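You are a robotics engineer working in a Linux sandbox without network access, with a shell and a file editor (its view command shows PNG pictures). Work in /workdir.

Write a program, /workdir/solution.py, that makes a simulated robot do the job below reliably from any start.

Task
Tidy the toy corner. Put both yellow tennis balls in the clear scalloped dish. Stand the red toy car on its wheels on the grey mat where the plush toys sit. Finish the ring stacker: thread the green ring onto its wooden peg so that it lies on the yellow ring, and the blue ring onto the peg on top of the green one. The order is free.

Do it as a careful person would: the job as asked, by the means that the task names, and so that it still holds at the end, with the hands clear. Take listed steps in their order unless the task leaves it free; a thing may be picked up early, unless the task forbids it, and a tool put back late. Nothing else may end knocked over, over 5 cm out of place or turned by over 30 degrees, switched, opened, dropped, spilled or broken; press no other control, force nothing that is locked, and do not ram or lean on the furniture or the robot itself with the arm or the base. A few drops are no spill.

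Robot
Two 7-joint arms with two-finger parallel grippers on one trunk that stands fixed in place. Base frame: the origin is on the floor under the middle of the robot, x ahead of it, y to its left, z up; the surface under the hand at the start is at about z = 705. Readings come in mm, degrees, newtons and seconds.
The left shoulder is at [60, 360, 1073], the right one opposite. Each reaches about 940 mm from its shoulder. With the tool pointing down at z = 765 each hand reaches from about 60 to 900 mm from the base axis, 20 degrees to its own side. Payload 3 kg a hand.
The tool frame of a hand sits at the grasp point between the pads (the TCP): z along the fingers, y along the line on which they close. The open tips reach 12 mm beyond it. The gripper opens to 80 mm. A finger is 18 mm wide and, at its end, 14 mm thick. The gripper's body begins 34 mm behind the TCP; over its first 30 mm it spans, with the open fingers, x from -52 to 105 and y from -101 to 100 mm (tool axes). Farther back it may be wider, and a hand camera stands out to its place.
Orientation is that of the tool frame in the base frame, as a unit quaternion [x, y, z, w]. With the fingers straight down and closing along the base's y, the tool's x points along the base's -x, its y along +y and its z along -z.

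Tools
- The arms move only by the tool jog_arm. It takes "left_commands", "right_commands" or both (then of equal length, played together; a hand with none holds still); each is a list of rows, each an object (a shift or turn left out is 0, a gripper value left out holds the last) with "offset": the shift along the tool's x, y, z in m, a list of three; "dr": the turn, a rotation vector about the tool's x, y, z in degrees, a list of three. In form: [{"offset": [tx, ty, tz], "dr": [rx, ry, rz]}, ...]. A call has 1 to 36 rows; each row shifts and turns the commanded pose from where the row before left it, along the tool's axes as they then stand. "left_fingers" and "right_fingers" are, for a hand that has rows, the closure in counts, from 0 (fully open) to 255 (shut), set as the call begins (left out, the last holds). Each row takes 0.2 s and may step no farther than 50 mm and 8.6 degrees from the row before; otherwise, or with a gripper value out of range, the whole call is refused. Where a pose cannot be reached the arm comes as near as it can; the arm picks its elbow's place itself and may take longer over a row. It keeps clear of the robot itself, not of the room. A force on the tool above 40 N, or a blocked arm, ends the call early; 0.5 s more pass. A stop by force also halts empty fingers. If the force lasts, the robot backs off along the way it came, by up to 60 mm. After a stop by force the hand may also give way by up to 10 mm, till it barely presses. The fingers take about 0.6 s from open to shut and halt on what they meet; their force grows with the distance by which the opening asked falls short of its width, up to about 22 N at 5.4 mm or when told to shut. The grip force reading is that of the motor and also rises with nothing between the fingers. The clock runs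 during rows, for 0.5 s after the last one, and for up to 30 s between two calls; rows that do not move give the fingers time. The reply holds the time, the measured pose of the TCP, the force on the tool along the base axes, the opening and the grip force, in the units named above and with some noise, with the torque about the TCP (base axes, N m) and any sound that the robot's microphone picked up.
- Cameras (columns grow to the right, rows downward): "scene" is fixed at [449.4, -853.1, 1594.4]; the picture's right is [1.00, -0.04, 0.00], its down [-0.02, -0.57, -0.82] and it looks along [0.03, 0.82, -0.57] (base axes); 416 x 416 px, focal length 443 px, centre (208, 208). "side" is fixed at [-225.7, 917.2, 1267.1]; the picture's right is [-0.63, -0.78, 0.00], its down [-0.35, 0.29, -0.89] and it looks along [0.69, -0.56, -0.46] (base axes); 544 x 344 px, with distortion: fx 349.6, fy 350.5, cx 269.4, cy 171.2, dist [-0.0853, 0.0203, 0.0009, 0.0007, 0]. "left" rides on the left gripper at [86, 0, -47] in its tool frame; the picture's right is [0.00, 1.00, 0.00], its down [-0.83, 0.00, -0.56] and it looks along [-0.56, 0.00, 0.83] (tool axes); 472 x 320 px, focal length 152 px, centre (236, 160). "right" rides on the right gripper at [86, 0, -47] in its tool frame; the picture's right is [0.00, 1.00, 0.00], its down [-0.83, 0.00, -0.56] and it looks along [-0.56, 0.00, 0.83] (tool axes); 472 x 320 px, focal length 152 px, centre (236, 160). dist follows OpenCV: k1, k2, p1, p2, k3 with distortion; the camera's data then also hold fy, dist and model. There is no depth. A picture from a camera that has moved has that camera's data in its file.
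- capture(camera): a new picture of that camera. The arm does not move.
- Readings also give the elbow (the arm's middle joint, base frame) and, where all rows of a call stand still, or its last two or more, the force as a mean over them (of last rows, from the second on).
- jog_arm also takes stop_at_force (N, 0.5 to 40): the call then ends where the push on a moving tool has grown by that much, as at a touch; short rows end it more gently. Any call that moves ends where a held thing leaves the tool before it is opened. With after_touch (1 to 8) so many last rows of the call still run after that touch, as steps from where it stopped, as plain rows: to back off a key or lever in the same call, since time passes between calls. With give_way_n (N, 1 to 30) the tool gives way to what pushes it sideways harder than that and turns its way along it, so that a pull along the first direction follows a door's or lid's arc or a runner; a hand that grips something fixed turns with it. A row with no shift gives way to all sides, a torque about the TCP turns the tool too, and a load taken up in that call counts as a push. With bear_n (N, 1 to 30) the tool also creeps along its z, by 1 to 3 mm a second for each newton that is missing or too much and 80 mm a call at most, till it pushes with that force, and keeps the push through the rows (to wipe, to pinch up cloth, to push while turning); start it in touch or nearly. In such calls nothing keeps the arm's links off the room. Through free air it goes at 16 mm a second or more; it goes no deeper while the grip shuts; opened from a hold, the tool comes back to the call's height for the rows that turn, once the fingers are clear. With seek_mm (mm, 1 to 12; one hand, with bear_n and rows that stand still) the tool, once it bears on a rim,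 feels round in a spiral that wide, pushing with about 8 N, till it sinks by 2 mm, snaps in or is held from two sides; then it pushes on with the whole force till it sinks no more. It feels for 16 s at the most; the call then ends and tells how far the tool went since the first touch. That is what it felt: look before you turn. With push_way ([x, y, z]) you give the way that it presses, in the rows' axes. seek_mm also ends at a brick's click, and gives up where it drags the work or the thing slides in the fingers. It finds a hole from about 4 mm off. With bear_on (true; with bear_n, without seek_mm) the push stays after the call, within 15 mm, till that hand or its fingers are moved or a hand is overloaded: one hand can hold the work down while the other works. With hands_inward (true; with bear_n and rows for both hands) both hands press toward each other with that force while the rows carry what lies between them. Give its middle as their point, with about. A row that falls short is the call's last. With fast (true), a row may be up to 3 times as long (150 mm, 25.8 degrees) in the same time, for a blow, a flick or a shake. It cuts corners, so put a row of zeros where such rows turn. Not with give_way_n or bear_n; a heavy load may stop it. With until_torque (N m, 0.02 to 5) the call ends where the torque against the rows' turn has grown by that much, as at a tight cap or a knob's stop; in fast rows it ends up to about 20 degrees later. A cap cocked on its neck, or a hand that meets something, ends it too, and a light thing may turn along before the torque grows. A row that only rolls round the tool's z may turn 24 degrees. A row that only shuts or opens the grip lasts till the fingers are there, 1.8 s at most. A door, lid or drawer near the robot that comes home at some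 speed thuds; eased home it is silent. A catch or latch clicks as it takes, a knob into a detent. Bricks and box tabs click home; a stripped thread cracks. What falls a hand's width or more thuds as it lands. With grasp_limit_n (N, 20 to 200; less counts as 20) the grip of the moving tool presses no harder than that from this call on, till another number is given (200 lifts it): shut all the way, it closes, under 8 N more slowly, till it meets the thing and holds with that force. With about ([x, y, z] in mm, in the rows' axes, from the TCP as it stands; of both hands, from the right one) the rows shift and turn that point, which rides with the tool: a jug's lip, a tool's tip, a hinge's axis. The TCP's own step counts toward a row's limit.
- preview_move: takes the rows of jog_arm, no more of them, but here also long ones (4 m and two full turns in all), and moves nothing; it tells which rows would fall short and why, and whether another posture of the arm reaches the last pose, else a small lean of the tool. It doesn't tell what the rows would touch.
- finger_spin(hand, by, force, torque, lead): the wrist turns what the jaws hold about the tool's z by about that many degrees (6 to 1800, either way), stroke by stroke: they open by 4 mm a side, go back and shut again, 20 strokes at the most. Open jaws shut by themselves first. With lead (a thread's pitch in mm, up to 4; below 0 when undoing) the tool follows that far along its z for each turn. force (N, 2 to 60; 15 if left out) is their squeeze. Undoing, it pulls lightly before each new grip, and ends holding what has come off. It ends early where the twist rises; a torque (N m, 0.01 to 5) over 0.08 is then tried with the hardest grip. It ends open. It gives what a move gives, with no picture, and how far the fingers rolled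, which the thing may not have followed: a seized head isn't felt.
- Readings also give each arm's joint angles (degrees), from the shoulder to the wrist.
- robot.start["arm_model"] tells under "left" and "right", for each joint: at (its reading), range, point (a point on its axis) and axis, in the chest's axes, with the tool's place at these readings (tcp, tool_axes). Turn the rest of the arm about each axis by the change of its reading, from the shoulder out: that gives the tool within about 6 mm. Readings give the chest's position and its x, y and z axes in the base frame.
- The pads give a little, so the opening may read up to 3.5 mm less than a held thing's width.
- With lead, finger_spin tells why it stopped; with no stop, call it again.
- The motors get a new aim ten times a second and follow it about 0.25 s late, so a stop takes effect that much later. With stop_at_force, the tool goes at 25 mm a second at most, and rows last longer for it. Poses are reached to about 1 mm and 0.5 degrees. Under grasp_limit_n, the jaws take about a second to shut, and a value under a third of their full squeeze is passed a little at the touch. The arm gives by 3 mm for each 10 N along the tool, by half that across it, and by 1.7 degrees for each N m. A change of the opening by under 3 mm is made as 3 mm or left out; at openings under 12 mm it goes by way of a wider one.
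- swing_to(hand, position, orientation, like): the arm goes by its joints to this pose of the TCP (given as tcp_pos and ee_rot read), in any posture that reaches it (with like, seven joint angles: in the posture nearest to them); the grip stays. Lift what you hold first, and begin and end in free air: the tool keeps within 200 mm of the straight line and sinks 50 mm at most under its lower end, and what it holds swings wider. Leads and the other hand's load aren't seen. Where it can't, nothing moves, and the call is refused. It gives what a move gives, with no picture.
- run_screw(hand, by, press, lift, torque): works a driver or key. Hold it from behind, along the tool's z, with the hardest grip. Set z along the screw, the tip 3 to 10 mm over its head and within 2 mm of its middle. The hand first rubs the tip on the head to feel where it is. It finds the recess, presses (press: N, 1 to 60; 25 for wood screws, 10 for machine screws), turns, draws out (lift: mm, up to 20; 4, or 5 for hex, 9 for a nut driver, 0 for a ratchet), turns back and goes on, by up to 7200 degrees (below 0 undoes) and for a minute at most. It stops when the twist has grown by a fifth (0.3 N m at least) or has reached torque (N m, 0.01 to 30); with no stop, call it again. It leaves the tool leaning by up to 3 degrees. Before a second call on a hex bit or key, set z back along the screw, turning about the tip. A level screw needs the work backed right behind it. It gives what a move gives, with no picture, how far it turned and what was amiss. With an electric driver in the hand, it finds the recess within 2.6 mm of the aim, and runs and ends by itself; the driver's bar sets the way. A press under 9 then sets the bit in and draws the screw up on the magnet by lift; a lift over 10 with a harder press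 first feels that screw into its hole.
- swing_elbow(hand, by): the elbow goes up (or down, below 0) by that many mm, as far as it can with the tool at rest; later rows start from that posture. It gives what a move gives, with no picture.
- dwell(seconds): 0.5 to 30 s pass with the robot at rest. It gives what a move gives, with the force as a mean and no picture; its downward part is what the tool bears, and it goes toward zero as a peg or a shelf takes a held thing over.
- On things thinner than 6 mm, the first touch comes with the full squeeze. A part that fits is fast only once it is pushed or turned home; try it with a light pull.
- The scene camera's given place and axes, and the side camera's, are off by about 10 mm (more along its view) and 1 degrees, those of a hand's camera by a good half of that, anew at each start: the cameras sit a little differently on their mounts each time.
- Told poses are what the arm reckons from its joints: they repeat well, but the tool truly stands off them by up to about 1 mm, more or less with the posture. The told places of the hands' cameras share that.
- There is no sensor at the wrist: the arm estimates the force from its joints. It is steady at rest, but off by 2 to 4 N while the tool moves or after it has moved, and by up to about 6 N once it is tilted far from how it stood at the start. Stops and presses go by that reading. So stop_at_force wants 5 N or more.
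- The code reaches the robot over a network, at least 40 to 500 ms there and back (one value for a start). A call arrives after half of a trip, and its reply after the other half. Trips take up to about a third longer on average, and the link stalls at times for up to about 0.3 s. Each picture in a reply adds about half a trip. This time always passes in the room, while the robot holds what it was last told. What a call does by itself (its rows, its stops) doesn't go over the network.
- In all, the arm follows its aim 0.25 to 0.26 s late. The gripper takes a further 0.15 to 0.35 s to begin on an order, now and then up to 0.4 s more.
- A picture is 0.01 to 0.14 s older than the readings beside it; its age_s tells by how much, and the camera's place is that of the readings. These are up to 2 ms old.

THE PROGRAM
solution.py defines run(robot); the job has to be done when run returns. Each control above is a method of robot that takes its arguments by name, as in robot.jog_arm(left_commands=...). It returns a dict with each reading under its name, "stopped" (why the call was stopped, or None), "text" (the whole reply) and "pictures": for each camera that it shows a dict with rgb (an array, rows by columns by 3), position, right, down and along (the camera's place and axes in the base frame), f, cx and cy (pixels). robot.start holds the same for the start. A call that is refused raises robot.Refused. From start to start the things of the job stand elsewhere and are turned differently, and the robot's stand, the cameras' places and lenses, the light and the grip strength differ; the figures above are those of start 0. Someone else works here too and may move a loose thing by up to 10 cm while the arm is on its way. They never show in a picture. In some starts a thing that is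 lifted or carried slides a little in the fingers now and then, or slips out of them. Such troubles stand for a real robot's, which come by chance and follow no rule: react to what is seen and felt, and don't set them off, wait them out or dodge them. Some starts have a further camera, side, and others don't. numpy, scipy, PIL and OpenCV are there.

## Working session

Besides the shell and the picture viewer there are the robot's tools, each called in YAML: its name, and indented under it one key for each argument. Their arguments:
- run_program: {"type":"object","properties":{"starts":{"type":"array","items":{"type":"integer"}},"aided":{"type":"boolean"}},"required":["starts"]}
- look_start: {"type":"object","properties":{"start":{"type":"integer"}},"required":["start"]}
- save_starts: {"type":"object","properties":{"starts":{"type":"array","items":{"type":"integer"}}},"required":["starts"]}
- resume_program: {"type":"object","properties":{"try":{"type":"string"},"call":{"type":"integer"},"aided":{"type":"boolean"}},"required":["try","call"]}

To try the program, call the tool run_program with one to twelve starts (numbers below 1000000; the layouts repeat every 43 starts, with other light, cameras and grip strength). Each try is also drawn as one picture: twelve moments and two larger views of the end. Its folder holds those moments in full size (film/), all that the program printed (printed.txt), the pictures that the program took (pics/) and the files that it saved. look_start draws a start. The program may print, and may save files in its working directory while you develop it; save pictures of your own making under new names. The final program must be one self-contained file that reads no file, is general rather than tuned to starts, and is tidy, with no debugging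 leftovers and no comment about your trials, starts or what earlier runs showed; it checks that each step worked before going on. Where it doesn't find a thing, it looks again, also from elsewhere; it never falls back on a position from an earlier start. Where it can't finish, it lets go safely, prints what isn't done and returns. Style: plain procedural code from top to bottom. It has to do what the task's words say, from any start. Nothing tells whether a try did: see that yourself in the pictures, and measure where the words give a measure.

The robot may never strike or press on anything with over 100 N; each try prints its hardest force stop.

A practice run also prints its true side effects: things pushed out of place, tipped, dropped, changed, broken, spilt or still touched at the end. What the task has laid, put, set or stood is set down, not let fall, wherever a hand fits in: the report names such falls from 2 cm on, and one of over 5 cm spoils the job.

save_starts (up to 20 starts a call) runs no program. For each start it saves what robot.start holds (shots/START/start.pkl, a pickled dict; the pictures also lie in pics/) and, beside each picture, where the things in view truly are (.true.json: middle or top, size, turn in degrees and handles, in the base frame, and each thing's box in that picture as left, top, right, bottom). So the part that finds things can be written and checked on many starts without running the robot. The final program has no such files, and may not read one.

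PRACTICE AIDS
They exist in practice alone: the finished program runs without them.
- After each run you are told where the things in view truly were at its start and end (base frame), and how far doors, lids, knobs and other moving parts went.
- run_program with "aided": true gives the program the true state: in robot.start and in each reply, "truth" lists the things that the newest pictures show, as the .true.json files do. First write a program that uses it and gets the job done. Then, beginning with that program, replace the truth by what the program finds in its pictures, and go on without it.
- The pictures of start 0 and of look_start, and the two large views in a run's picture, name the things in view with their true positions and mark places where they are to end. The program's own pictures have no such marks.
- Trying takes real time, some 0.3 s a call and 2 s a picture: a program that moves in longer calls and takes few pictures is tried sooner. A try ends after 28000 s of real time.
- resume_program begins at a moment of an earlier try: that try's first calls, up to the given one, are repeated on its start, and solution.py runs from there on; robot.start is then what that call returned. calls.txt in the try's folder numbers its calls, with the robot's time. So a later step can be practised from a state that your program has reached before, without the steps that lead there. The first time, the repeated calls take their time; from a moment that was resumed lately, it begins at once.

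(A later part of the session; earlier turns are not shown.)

run_program:
  starts: [30,31,32,33,34,35,36,37,38,39,40,41]

```text
start 30: the program ran to its end; ended at 389 s after 159 calls; force stops 0; side effects: none; picture: runs/021_start30/film.png
truly, at the start (base frame, mm): tennis ball middle [568.0, 20.0, 738.0], turned -122.0 degrees; clear scalloped dish middle [550.0, -159.0, 720.0], turned -90.0 degrees; tennis ball middle [453.0, 202.0, 738.0], turned 113.0 degrees; toy car middle [875.0, -123.0, 736.0], turned -93.0 degrees; grey top top [915.0, 208.0, 705.0], turned -90.0 degrees; green stacking ring middle [470.0, -328.0, 714.0], turned -3.0 degrees; ring stacker middle [658.0, -393.0, 776.0], turned -97.0 degrees; blue stacking ring middle [530.0, -499.0, 714.0], turned -90.0 degrees; yellow stacking ring middle [658.0, -393.0, 766.0], turned -97.0 degrees; orange stacking ring middle [658.0, -393.0, 748.0], turned -97.0 degrees; red stacking ring middle [658.0, -393.0, 730.0], turned -97.0 degrees; red cube block middle [680.0, -590.0, 721.0], turned -90.0 degrees; blue cylinder block middle [658.0, -643.0, 724.0], turned -73.0 degrees; shape sorter lid middle [813.0, -665.0, 794.0], turned to -0.0 degrees (shut 0.0, open 115.0); yellow triangle block middle [685.0, -693.0, 724.0], turned -56.0 degrees
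truly, at the end (base frame, mm): tennis ball middle [584.0, -196.0, 742.0], turned -122.0 degrees; clear scalloped dish middle [550.0, -159.0, 720.0], turned -90.0 degrees; tennis ball middle [511.0, -150.0, 742.0], turned 113.0 degrees; toy car middle [804.0, 89.0, 736.0], turned -149.0 degrees; grey top top [915.0, 208.0, 705.0], turned -90.0 degrees; green stacking ring middle [660.0, -393.0, 784.0], turned -20.0 degrees; ring stacker middle [658.0, -393.0, 776.0], turned -97.0 degrees; blue stacking ring middle [659.0, -393.0, 802.0], turned -85.0 degrees
truly, parts that move: shape sorter lid turns from 0 (shut) to 115 (open) degrees: -0 at the start, -0 to -0 on the way, -0 at the end; front wheels of the red toy car turns from 0 (shut) to 360 (open) degrees: 0 at the start, -1.4 to 328.5 on the way, 322.9 at the end; rear wheels of the red toy car turns from 0 (shut) to 360 (open) degrees: 0 at the start, -2.1 to 0.3 on the way, -1.9 at the end

start 31: the program ran to its end; ended at 312 s after 141 calls; force stops 0; side effects: none; picture: runs/021_start31/film.png
truly, at the start (base frame, mm): tennis ball middle [708.0, 298.0, 738.0], turned 114.0 degrees; clear scalloped dish middle [562.0, 86.0, 720.0], turned 82.0 degrees; tennis ball middle [381.0, 343.0, 738.0], turned 104.0 degrees; toy car middle [866.0, 37.0, 736.0], turned -143.0 degrees; grey top top [915.0, 409.0, 705.0], turned -90.0 degrees; green stacking ring middle [317.0, 33.0, 714.0], turned 143.0 degrees; ring stacker middle [761.0, -185.0, 776.0], turned 166.0 degrees; blue stacking ring middle [633.0, -202.0, 714.0], turned -142.0 degrees; yellow stacking ring middle [761.0, -185.0, 766.0], turned 166.0 degrees; orange stacking ring middle [761.0, -185.0, 748.0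], turned 166.0 degrees; red stacking ring middle [761.0, -185.0, 730.0], turned 166.0 degrees; front wheels of the red toy car middle [837.0, 15.0, 721.0], turned to -0.0 degrees (shut 0.0, open 360.0); red cube block middle [680.0, -390.0, 721.0], turned -90.0 degrees
truly, at the end (base frame, mm): tennis ball middle [579.0, 116.0, 742.0], turned 114.0 degrees; clear scalloped dish middle [562.0, 86.0, 720.0], turned 82.0 degrees; tennis ball middle [522.0, 58.0, 742.0], turned 104.0 degrees; toy car middle [846.0, 335.0, 736.0], turned 172.0 degrees; grey top top [915.0, 409.0, 705.0], turned -90.0 degrees; green stacking ring middle [762.0, -186.0, 784.0], turned -147.0 degrees; ring stacker middle [761.0, -185.0, 776.0], turned 166.0 degrees; blue stacking ring middle [761.0, -185.0, 802.0], turned -142.0 degrees
truly, parts that move: front wheels of the red toy car turns from 0 (shut) to 360 (open) degrees: -0 at the start, -0.1 to 2.8 on the way, 2.7 at the end; shape sorter lid turns from 0 (shut) to 115 (open) degrees: -0 at the start, -0 to -0 on the way, -0 at the end; rear wheels of the red toy car turns from 0 (shut) to 360 (open) degrees: -0 at the start, -0 to 93.6 on the way, 91.2 at the end

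start 32: the program ran to its end; ended at 361 s after 142 calls; force stops 0; side effects: none; picture: runs/021_start32/film.png
truly, at the start (base frame, mm): tennis ball middle [589.0, 69.0, 738.0], turned -143.0 degrees; clear scalloped dish middle [550.0, -197.0, 720.0], turned 61.0 degrees; tennis ball middle [332.0, -163.0, 738.0], turned -42.0 degrees; toy car middle [882.0, -327.0, 736.0], turned -138.0 degrees; grey top top [915.0, 259.0, 705.0], turned -90.0 degrees; green stacking ring middle [312.0, -276.0, 714.0], turned 2.0 degrees; ring stacker middle [700.0, -427.0, 776.0], turned -90.0 degrees; blue stacking ring middle [530.0, -487.0, 714.0], turned -90.0 degrees; yellow stacking ring middle [700.0, -427.0, 766.0], turned -90.0 degrees; orange stacking ring middle [700.0, -427.0, 748.0], turned -90.0 degrees; red stacking ring middle [700.0, -427.0, 730.0], turned -90.0 degrees; red cube block middle [680.0, -540.0, 721.0], turned -90.0 degrees; blue cylinder block middle [658.0, -593.0, 724.0], turned -73.0 degrees
truly, at the end (base frame, mm): tennis ball middle [560.0, -166.0, 742.0], turned -143.0 degrees; clear scalloped dish middle [550.0, -197.0, 720.0], turned 61.0 degrees; tennis ball middle [516.0, -235.0, 742.0], turned -32.0 degrees; toy car middle [854.0, 184.0, 736.0], turned -156.0 degrees; grey top top [915.0, 259.0, 705.0], turned -90.0 degrees; green stacking ring middle [701.0, -427.0, 784.0], turned -96.0 degrees; ring stacker middle [700.0, -427.0, 776.0], turned -90.0 degrees; blue stacking ring middle [700.0, -427.0, 802.0], turned -90.0 degrees
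truly, parts that move: shape sorter lid turns from 0 (shut) to 115 (open) degrees: -0 at the start, -0 to -0 on the way, -0 at the end; front wheels of the red toy car turns from 0 (shut) to 360 (open) degrees: 0 at the start, -2.6 to 113.1 on the way, 111.6 at the end; rear wheels of the red toy car turns from 0 (shut) to 360 (open) degrees: 0 at the start, -0.2 to 2.2 on the way, 1.6 at the end; left birch drawer slides from 0 (shut) to 304 (open) mm: 0 at the start, 0 to 0 on the way, 0 at the end; top grey drawer slides from 0 (shut) to 296 (open) mm: 0 at the start, 0 to 0 on the way, 0 at the end

start 33: the program ran to its end; ended at 287 s after 124 calls; force stops 0; side effects: none; picture: runs/021_start33/film.png
truly, at the start (base frame, mm): tennis ball middle [477.0, 654.0, 738.0], turned -175.0 degrees; clear scalloped dish middle [500.0, 409.0, 720.0], turned -90.0 degrees; tennis ball middle [256.0, 689.0, 738.0], turned 170.0 degrees; toy car middle [954.0, 244.0, 736.0], turned -109.0 degrees; grey top top [865.0, 558.0, 705.0], turned -90.0 degrees; green stacking ring middle [422.0, 133.0, 714.0], turned 165.0 degrees; ring stacker middle [584.0, 176.0, 776.0], turned 35.0 degrees; blue stacking ring middle [612.0, -40.0, 714.0], turned 32.0 degrees; yellow stacking ring middle [584.0, 176.0, 766.0], turned 35.0 degrees; orange stacking ring middle [584.0, 176.0, 748.0], turned 35.0 degrees; red stacking ring middle [584.0, 176.0, 730.0], turned 35.0 degrees
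truly, at the end (base frame, mm): tennis ball middle [499.0, 439.0, 742.0], turned -175.0 degrees; clear scalloped dish middle [500.0, 409.0, 720.0], turned -90.0 degrees; tennis ball middle [455.0, 365.0, 742.0], turned -160.0 degrees; toy car middle [809.0, 485.0, 736.0], turned -24.0 degrees; grey top top [865.0, 558.0, 705.0], turned -90.0 degrees; green stacking ring middle [584.0, 177.0, 784.0], turned 165.0 degrees; ring stacker middle [584.0, 176.0, 776.0], turned 35.0 degrees; blue stacking ring middle [584.0, 177.0, 802.0], turned 32.0 degrees; glockenspiel mallet middle [512.0, -570.0, 713.0], turned -90.0 degrees
truly, parts that move: shape sorter lid turns from 0 (shut) to 115 (open) degrees: -0 at the start, -0 to -0 on the way, -0 at the end; left birch drawer slides from 0 (shut) to 304 (open) mm: 0 at the start, 0 to 0 on the way, 0 at the end; front wheels of the red toy car turns from 0 (shut) to 360 (open) degrees: -0 at the start, -7.5 to -0 on the way, -5.3 at the end; rear wheels of the red toy car turns from 0 (shut) to 360 (open) degrees: -0 at the start, -13 to 64.5 on the way, 64.5 at the end; top grey drawer slides from 0 (shut) to 296 (open) mm: 0 at the start, 0 to 0 on the way, 0 at the end; middle grey drawer slides from 0 (shut) to 296 (open) mm: 0 at the start, 0 to 0 on the way, 0 at the end

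start 34: the program ran to its end; ended at 285 s after 133 calls; force stops 0; side effects: none; picture: runs/021_start34/film.png
truly, at the start (base frame, mm): tennis ball middle [627.0, 495.0, 738.0], turned 46.0 degrees; clear scalloped dish middle [542.0, 183.0, 720.0], turned 175.0 degrees; tennis ball middle [303.0, 279.0, 738.0], turned -41.0 degrees; toy car middle [928.0, 108.0, 736.0], turned 56.0 degrees; grey top top [915.0, 408.0, 705.0], turned -90.0 degrees; green stacking ring middle [403.0, -100.0, 714.0], turned 85.0 degrees; ring stacker middle [668.0, -63.0, 776.0], turned -98.0 degrees; blue stacking ring middle [551.0, -7.0, 714.0], turned 8.0 degrees; yellow stacking ring middle [668.0, -63.0, 766.0], turned -98.0 degrees; orange stacking ring middle [668.0, -63.0, 748.0], turned -98.0 degrees; red stacking ring middle [668.0, -63.0, 730.0], turned -98.0 degrees
truly, at the end (base frame, mm): tennis ball middle [527.0, 216.0, 742.0], turned 46.0 degrees; clear scalloped dish middle [542.0, 183.0, 720.0], turned 175.0 degrees; tennis ball middle [576.0, 145.0, 742.0], turned -41.0 degrees; toy car middle [857.0, 334.0, 736.0], turned 166.0 degrees; grey top top [915.0, 408.0, 705.0], turned -90.0 degrees; green stacking ring middle [667.0, -62.0, 784.0], turned 74.0 degrees; ring stacker middle [668.0, -63.0, 776.0], turned -98.0 degrees; blue stacking ring middle [669.0, -63.0, 802.0], turned 7.0 degrees
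truly, parts that move: left birch drawer slides from 0 (shut) to 304 (open) mm: 0 at the start, 0 to 0 on the way, 0 at the end; shape sorter lid turns from 0 (shut) to 115 (open) degrees: -0 at the start, -0 to -0 on the way, -0 at the end; rear wheels of the red toy car turns from 0 (shut) to 360 (open) degrees: 0 at the start, -1.9 to 0.1 on the way, -1.9 at the end; front wheels of the red toy car turns from 0 (shut) to 360 (open) degrees: 0 at the start, -4.4 to 195.3 on the way, 194.6 at the end; top grey drawer slides from 0 (shut) to 296 (open) mm: 0 at the start, 0 to 0 on the way, 0 at the end; middle birch drawer slides from 0 (shut) to 304 (open) mm: 0 at the start, 0 to 0 on the way, 0 at the end; middle grey drawer slides from 0 (shut) to 296 (open) mm: 0 at the start, 0 to 0 on the way, 0 at the end

start 35: the program ran to its end; ended at 278 s after 125 calls; force stops 0; side effects: none; picture: runs/021_start35/film.png
truly, at the start (base frame, mm): tennis ball middle [643.0, 378.0, 738.0], turned 62.0 degrees; clear scalloped dish middle [552.0, 48.0, 720.0], turned 174.0 degrees; tennis ball middle [453.0, 295.0, 738.0], turned -4.0 degrees; toy car middle [914.0, 63.0, 736.0], turned -113.0 degrees; grey top top [865.0, 459.0, 705.0], turned -90.0 degrees; green stacking ring middle [318.0, 47.0, 714.0], turned -157.0 degrees; ring stacker middle [650.0, -189.0, 776.0], turned -90.0 degrees; blue stacking ring middle [480.0, -249.0, 714.0], turned -90.0 degrees; yellow stacking ring middle [650.0, -189.0, 766.0], turned -90.0 degrees; orange stacking ring middle [650.0, -189.0, 748.0], turned -90.0 degrees; red stacking ring middle [650.0, -189.0, 730.0], turned -90.0 degrees; red cube block middle [630.0, -340.0, 721.0], turned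 -90.0 degrees; shape sorter lid middle [763.0, -415.0, 794.0], turned to -0.0 degrees (shut 0.0, open 115.0); blue cylinder block middle [608.0, -393.0, 724.0], turned -73.0 degrees; front wheels of the red toy car middle [900.0, 30.0, 721.0], turned to -0.0 degrees (shut 0.0, open 360.0); shape sorter box middle [765.0, -415.0, 747.0], turned -90.0 degrees
truly, at the end (base frame, mm): tennis ball middle [597.0, 37.0, 742.0], turned 62.0 degrees; clear scalloped dish middle [552.0, 48.0, 720.0], turned 174.0 degrees; tennis ball middle [532.0, 81.0, 742.0], turned -4.0 degrees; toy car middle [807.0, 386.0, 736.0], turned -28.0 degrees; grey top top [865.0, 459.0, 705.0], turned -90.0 degrees; green stacking ring middle [652.0, -191.0, 784.0], turned -141.0 degrees; ring stacker middle [650.0, -189.0, 776.0], turned -90.0 degrees; blue stacking ring middle [651.0, -189.0, 802.0], turned -77.0 degrees; green hexagon block middle [608.0, -499.0, 724.0], turned -39.0 degrees
truly, parts that move: shape sorter lid turns from 0 (shut) to 115 (open) degrees: -0 at the start, -0 to -0 on the way, -0 at the end; front wheels of the red toy car turns from 0 (shut) to 360 (open) degrees: -0 at the start, -3.5 to -0 on the way, -1.4 at the end; rear wheels of the red toy car turns from 0 (shut) to 360 (open) degrees: -0 at the start, -355.5 to -0 on the way, -353.1 at the end

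start 36: the program ran to its end; ended at 275 s after 131 calls; force stops 0; side effects: none; picture: runs/021_start36/film.png
truly, at the start (base frame, mm): tennis ball middle [614.0, 551.0, 738.0], turned -37.0 degrees; clear scalloped dish middle [500.0, 333.0, 720.0], turned -90.0 degrees; tennis ball middle [310.0, 563.0, 738.0], turned 62.0 degrees; toy car middle [941.0, 197.0, 736.0], turned 18.0 degrees; grey top top [865.0, 458.0, 705.0], turned -90.0 degrees; green stacking ring middle [295.0, -43.0, 714.0], turned -70.0 degrees; ring stacker middle [837.0, 44.0, 776.0], turned -162.0 degrees; blue stacking ring middle [548.0, -77.0, 714.0], turned -1.0 degrees
truly, at the end (base frame, mm): tennis ball middle [540.0, 290.0, 742.0], turned -26.0 degrees; clear scalloped dish middle [500.0, 333.0, 720.0], turned -90.0 degrees; tennis ball middle [469.0, 347.0, 742.0], turned 62.0 degrees; toy car middle [941.0, 197.0, 736.0], turned 18.0 degrees; grey top top [865.0, 458.0, 705.0], turned -90.0 degrees; green stacking ring middle [840.0, 44.0, 784.0], turned -166.0 degrees; ring stacker middle [837.0, 44.0, 776.0], turned -162.0 degrees; blue stacking ring middle [837.0, 45.0, 802.0], turned 0.0 degrees; green hexagon block middle [608.0, -499.0, 724.0], turned -39.0 degrees
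truly, parts that move: shape sorter lid turns from 0 (shut) to 115 (open) degrees: -0 at the start, -0 to -0 on the way, -0 at the end; rear wheels of the red toy car turns from 0 (shut) to 360 (open) degrees: -0 at the start, -0 to -0 on the way, -0 at the end; front wheels of the red toy car turns from 0 (shut) to 360 (open) degrees: -0 at the start, -0 to -0 on the way, -0 at the end; music box drum turns from 0 (shut) to 360 (open) degrees: 0 at the start, 0 to 0 on the way, 0 at the end
Not done: the red car is not on the mat

start 37: the program ran to its end; ended at 343 s after 125 calls; force stops 0; side effects: none; picture: runs/021_start37/film.png
truly, at the start (base frame, mm): tennis ball middle [702.0, 328.0, 738.0], turned 84.0 degrees; clear scalloped dish middle [551.0, -35.0, 720.0], turned -20.0 degrees; tennis ball middle [479.0, 299.0, 738.0], turned 140.0 degrees; toy car middle [897.0, -129.0, 736.0], turned 34.0 degrees; grey top top [915.0, 208.0, 705.0], turned -90.0 degrees; green stacking ring middle [382.0, -375.0, 714.0], turned -150.0 degrees; ring stacker middle [824.0, -315.0, 776.0], turned -152.0 degrees; blue stacking ring middle [528.0, -351.0, 714.0], turned 37.0 degrees; yellow stacking ring middle [824.0, -315.0, 766.0], turned -152.0 degrees; orange stacking ring middle [824.0, -315.0, 748.0], turned -152.0 degrees; red stacking ring middle [824.0, -315.0, 730.0], turned -152.0 degrees; rear wheels of the red toy car middle [867.0, -149.0, 721.0], turned to 0.0 degrees (shut 0.0, open 360.0); red cube block middle [680.0, -590.0, 721.0], turned -90.0 degrees; front wheels of the red toy car middle [927.0, -109.0, 721.0], turned to 0.0 degrees (shut 0.0, open 360.0); blue cylinder block middle [658.0, -643.0, 724.0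], turned -73.0 degrees
truly, at the end (base frame, mm): tennis ball middle [508.0, -78.0, 742.0], turned 55.0 degrees; clear scalloped dish middle [551.0, -35.0, 720.0], turned -20.0 degrees; tennis ball middle [553.0, -3.0, 742.0], turned 140.0 degrees; toy car middle [808.0, 93.0, 736.0], turned 58.0 degrees; grey top top [915.0, 208.0, 705.0], turned -90.0 degrees; green stacking ring middle [825.0, -315.0, 784.0], turned -84.0 degrees; ring stacker middle [824.0, -315.0, 776.0], turned -152.0 degrees; blue stacking ring middle [824.0, -316.0, 802.0], turned 66.0 degrees
truly, parts that move: rear wheels of the red toy car turns from 0 (shut) to 360 (open) degrees: 0 at the start, 0 to 2 on the way, 1.4 at the end; front wheels of the red toy car turns from 0 (shut) to 360 (open) degrees: 0 at the start, 0 to 1.9 on the way, 1.4 at the end; shape sorter lid turns from 0 (shut) to 115 (open) degrees: -0 at the start, -0 to -0 on the way, -0 at the end; left birch drawer slides from 0 (shut) to 304 (open) mm: 0 at the start, 0 to 0 on the way, 0 at the end; top grey drawer slides from 0 (shut) to 296 (open) mm: 0 at the start, 0 to 0 on the way, 0 at the end; middle grey drawer slides from 0 (shut) to 296 (open) mm: 0 at the start, 0 to 0 on the way, 0 at the end

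start 38: the program ran to its end; ended at 294 s after 133 calls; force stops 0; side effects: none; picture: runs/021_start38/film.png
truly, at the start (base frame, mm): tennis ball middle [700.0, 319.0, 738.0], turned 86.0 degrees; clear scalloped dish middle [567.0, 64.0, 720.0], turned 102.0 degrees; tennis ball middle [297.0, 273.0, 738.0], turned -52.0 degrees; toy car middle [873.0, 29.0, 736.0], turned -113.0 degrees; grey top top [915.0, 308.0, 705.0], turned -90.0 degrees; green stacking ring middle [309.0, -2.0, 714.0], turned -95.0 degrees; ring stacker middle [880.0, -212.0, 776.0], turned 76.0 degrees; blue stacking ring middle [605.0, -282.0, 714.0], turned -60.0 degrees
truly, at the end (base frame, mm): tennis ball middle [618.0, 64.0, 742.0], turned 75.0 degrees; clear scalloped dish middle [567.0, 64.0, 720.0], turned 102.0 degrees; tennis ball middle [534.0, 85.0, 742.0], turned -52.0 degrees; toy car middle [857.0, 236.0, 736.0], turned -18.0 degrees; grey top top [915.0, 308.0, 705.0], turned -90.0 degrees; green stacking ring middle [882.0, -212.0, 784.0], turned -168.0 degrees; ring stacker middle [880.0, -212.0, 776.0], turned 76.0 degrees; blue stacking ring middle [880.0, -211.0, 802.0], turned -98.0 degrees
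truly, parts that move: shape sorter lid turns from 0 (shut) to 115 (open) degrees: -0 at the start, -0 to -0 on the way, -0 at the end; front wheels of the red toy car turns from 0 (shut) to 360 (open) degrees: -0 at the start, -2.4 to -0 on the way, -2.4 at the end; rear wheels of the red toy car turns from 0 (shut) to 360 (open) degrees: -0 at the start, -374.2 to -0 on the way, -374.2 at the end

start 39: the program ran to its end; ended at 287 s after 132 calls; force stops 0; side effects: none; picture: runs/021_start39/film.png
truly, at the start (base frame, mm): tennis ball middle [649.0, 358.0, 738.0], turned -157.0 degrees; clear scalloped dish middle [521.0, 135.0, 720.0], turned -76.0 degrees; tennis ball middle [250.0, 154.0, 738.0], turned 48.0 degrees; toy car middle [778.0, 147.0, 736.0], turned 1.0 degrees; grey top top [865.0, 458.0, 705.0], turned -90.0 degrees; green stacking ring middle [266.0, -250.0, 714.0], turned 135.0 degrees; ring stacker middle [667.0, -127.0, 776.0], turned 85.0 degrees; blue stacking ring middle [480.0, -255.0, 714.0], turned -90.0 degrees; yellow stacking ring middle [667.0, -127.0, 766.0], turned 85.0 degrees; orange stacking ring middle [667.0, -127.0, 748.0], turned 85.0 degrees; red stacking ring middle [667.0, -127.0, 730.0], turned 85.0 degrees; red cube block middle [630.0, -340.0, 721.0], turned -90.0 degrees; blue cylinder block middle [608.0, -393.0, 724.0], turned -73.0 degrees; shape sorter lid middle [763.0, -415.0, 794.0], turned to -0.0 degrees (shut 0.0, open 115.0); yellow triangle block middle [635.0, -443.0, 724.0], turned -56.0 degrees; shape sorter box middle [765.0, -415.0, 747.0], turned -90.0 degrees
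truly, at the end (base frame, mm): tennis ball middle [567.0, 130.0, 742.0], turned -157.0 degrees; clear scalloped dish middle [521.0, 135.0, 720.0], turned -76.0 degrees; tennis ball middle [487.0, 134.0, 742.0], turned 48.0 degrees; toy car middle [807.0, 385.0, 736.0], turned 2.0 degrees; grey top top [865.0, 458.0, 705.0], turned -90.0 degrees; green stacking ring middle [669.0, -126.0, 784.0], turned -167.0 degrees; ring stacker middle [667.0, -127.0, 776.0], turned 85.0 degrees; blue stacking ring middle [668.0, -126.0, 802.0], turned -90.0 degrees; green hexagon block middle [608.0, -499.0, 724.0], turned -39.0 degrees
truly, parts that move: shape sorter lid turns from 0 (shut) to 115 (open) degrees: -0 at the start, -0 to -0 on the way, -0 at the end; rear wheels of the red toy car turns from 0 (shut) to 360 (open) degrees: 0 at the start, -39.2 to 35.6 on the way, 33.9 at the end; front wheels of the red toy car turns from 0 (shut) to 360 (open) degrees: 0 at the start, 0 to 100.5 on the way, 99.7 at the end; left birch drawer slides from 0 (shut) to 304 (open) mm: 0 at the start, 0 to 0 on the way, 0 at the end; top grey drawer slides from 0 (shut) to 296 (open) mm: 0 at the start, 0 to 0 on the way, 0 at the end; middle grey drawer slides from 0 (shut) to 296 (open) mm: 0 at the start, 0 to 0 on the way, 0 at the end

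start 40: the program ran to its end; ended at 320 s after 130 calls; force stops 0; side effects: none; picture: runs/021_start40/film.png
truly, at the start (base frame, mm): tennis ball middle [600.0, 324.0, 738.0], turned 119.0 degrees; clear scalloped dish middle [588.0, -56.0, 720.0], turned -165.0 degrees; tennis ball middle [399.0, 228.0, 738.0], turned 63.0 degrees; toy car middle [852.0, -100.0, 736.0], turned 167.0 degrees; grey top top [965.0, 208.0, 705.0], turned -90.0 degrees; green stacking ring middle [483.0, -247.0, 714.0], turned -176.0 degrees; ring stacker middle [744.0, -338.0, 776.0], turned 117.0 degrees; blue stacking ring middle [597.0, -388.0, 714.0], turned -166.0 degrees; yellow stacking ring middle [744.0, -338.0, 766.0], turned 117.0 degrees; orange stacking ring middle [744.0, -338.0, 748.0], turned 117.0 degrees; red stacking ring middle [744.0, -338.0, 730.0], turned 117.0 degrees
truly, at the end (base frame, mm): tennis ball middle [601.0, -104.0, 742.0], turned 132.0 degrees; clear scalloped dish middle [588.0, -56.0, 720.0], turned -165.0 degrees; tennis ball middle [568.0, -22.0, 742.0], turned 63.0 degrees; toy car middle [865.0, 81.0, 736.0], turned 166.0 degrees; grey top top [965.0, 208.0, 705.0], turned -90.0 degrees; green stacking ring middle [744.0, -336.0, 784.0], turned 170.0 degrees; ring stacker middle [744.0, -338.0, 776.0], turned 117.0 degrees; blue stacking ring middle [745.0, -337.0, 802.0], turned -166.0 degrees
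truly, parts that move: shape sorter lid turns from 0 (shut) to 115 (open) degrees: -0 at the start, -0 to -0 on the way, -0 at the end; front wheels of the red toy car turns from 0 (shut) to 360 (open) degrees: -0 at the start, -429.6 to 0.7 on the way, -429.6 at the end; rear wheels of the red toy car turns from 0 (shut) to 360 (open) degrees: -0 at the start, -430.3 to 0.1 on the way, -430.3 at the end

start 41: the program ran to its end; ended at 246 s after 112 calls; force stops 0; side effects: none; picture: runs/021_start41/film.png
truly, at the start (base frame, mm): tennis ball middle [663.0, 503.0, 738.0], turned 65.0 degrees; clear scalloped dish middle [500.0, 296.0, 720.0], turned -90.0 degrees; tennis ball middle [453.0, 546.0, 738.0], turned -18.0 degrees; toy car middle [872.0, 180.0, 736.0], turned 120.0 degrees; grey top top [865.0, 458.0, 705.0], turned -90.0 degrees; green stacking ring middle [408.0, -99.0, 714.0], turned 69.0 degrees; ring stacker middle [841.0, -71.0, 776.0], turned -56.0 degrees; blue stacking ring middle [515.0, -101.0, 714.0], turned -47.0 degrees; red cube block middle [630.0, -340.0, 721.0], turned -90.0 degrees; yellow stacking ring middle [841.0, -71.0, 766.0], turned -56.0 degrees; blue cylinder block middle [608.0, -393.0, 724.0], turned -73.0 degrees; orange stacking ring middle [841.0, -71.0, 748.0], turned -56.0 degrees; red stacking ring middle [841.0, -71.0, 730.0], turned -56.0 degrees
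truly, at the end (base frame, mm): tennis ball middle [522.0, 250.0, 742.0], turned 67.0 degrees; clear scalloped dish middle [500.0, 296.0, 720.0], turned -90.0 degrees; tennis ball middle [489.0, 327.0, 742.0], turned -18.0 degrees; toy car middle [804.0, 385.0, 736.0], turned 124.0 degrees; grey top top [865.0, 458.0, 705.0], turned -90.0 degrees; green stacking ring middle [844.0, -72.0, 784.0], turned 74.0 degrees; ring stacker middle [841.0, -71.0, 776.0], turned -56.0 degrees; blue stacking ring middle [842.0, -72.0, 802.0], turned -25.0 degrees; green hexagon block middle [608.0, -499.0, 724.0], turned -39.0 degrees
truly, parts that move: shape sorter lid turns from 0 (shut) to 115 (open) degrees: -0 at the start, -0 to -0 on the way, -0 at the end; rear wheels of the red toy car turns from 0 (shut) to 360 (open) degrees: 0 at the start, -0.1 to 0 on the way, -0 at the end; front wheels of the red toy car turns from 0 (shut) to 360 (open) degrees: 0 at the start, 0 to 3.5 on the way, 3.5 at the end; music box drum turns from 0 (shut) to 360 (open) degrees: 0 at the start, 0 to 0 on the way, 0 at the end
```

```bash
cd /workdir && md5sum solution.py /tmp/solution_final_a.py && ls runs | tail -20 && ls dev && wc -l dev/parts/*.py
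```

```text
fa6ed9b9390e2767e7b80682bfed7b66  solution.py
fa6ed9b9390e2767e7b80682bfed7b66  /tmp/solution_final_a.py
020_start194
020_start195
020_start196
020_start198
020_start200
020_start201
020_start216
020_start223
021_start30
021_start31
021_start32
021_start33
021_start34
021_start35
021_start36
021_start37
021_start38
021_start39
021_start40
021_start41
build.sh
col.py
debug.py
ed.py
geo.py
geo2.py
hm.py
kin.py
lib.py
mont.py
parts
probe1_body.py
probe2_body.py
replay.py
t_all.py
t_car.py
t_carplan.py
t_cars.py
t_clut.py
t_clut2.py
t_cover.py
t_dbg.py
t_edge.py
t_held.py
t_moves.py
t_none.py
t_plan.py
t_prof.py
t_prof2.py
t_roll.py
t_show.py
t_spheres.py
t_start.py
t_track.py
t_v.py
t_why.py
t_why2.py
  142 dev/parts/00_head.py
  329 dev/parts/10_vision.py
  137 dev/parts/20_track.py
  215 dev/parts/30_room.py
  233 dev/parts/40_plan.py
  198 dev/parts/50_move.py
  224 dev/parts/60_jobs.py
 1478 total
```

save_starts:
  starts: [30,31,32,33,34,35,36,37,38,39,40,41]

```text
shots/30: start.pkl, pics/000_scene.true.json, pics/000_right.true.json, pics/000_left.true.json, pics/000_side.true.json
shots/31: start.pkl, pics/000_scene.true.json, pics/000_right.true.json, pics/000_left.true.json, pics/000_side.true.json
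shots/32: start.pkl, pics/000_scene.true.json, pics/000_right.true.json, pics/000_left.true.json, pics/000_side.true.json
shots/33: start.pkl, pics/000_scene.true.json, pics/000_right.true.json, pics/000_left.true.json, pics/000_side.true.json
shots/34: start.pkl, pics/000_scene.true.json, pics/000_right.true.json, pics/000_left.true.json, pics/000_side.true.json
shots/35: start.pkl, pics/000_scene.true.json, pics/000_right.true.json, pics/000_left.true.json, pics/000_side.true.json
shots/36: start.pkl, pics/000_scene.true.json, pics/000_right.true.json, pics/000_left.true.json, pics/000_side.true.json
shots/37: start.pkl, pics/000_scene.true.json, pics/000_right.true.json, pics/000_left.true.json, pics/000_side.true.json
shots/38: start.pkl, pics/000_scene.true.json, pics/000_right.true.json, pics/000_left.true.json, pics/000_side.true.json
shots/39: start.pkl, pics/000_scene.true.json, pics/000_right.true.json, pics/000_left.true.json, pics/000_side.true.json
shots/40: start.pkl, pics/000_scene.true.json, pics/000_right.true.json, pics/000_left.true.json, pics/000_side.true.json
shots/41: start.pkl, pics/000_scene.true.json, pics/000_right.true.json, pics/000_left.true.json, pics/000_side.true.json
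```

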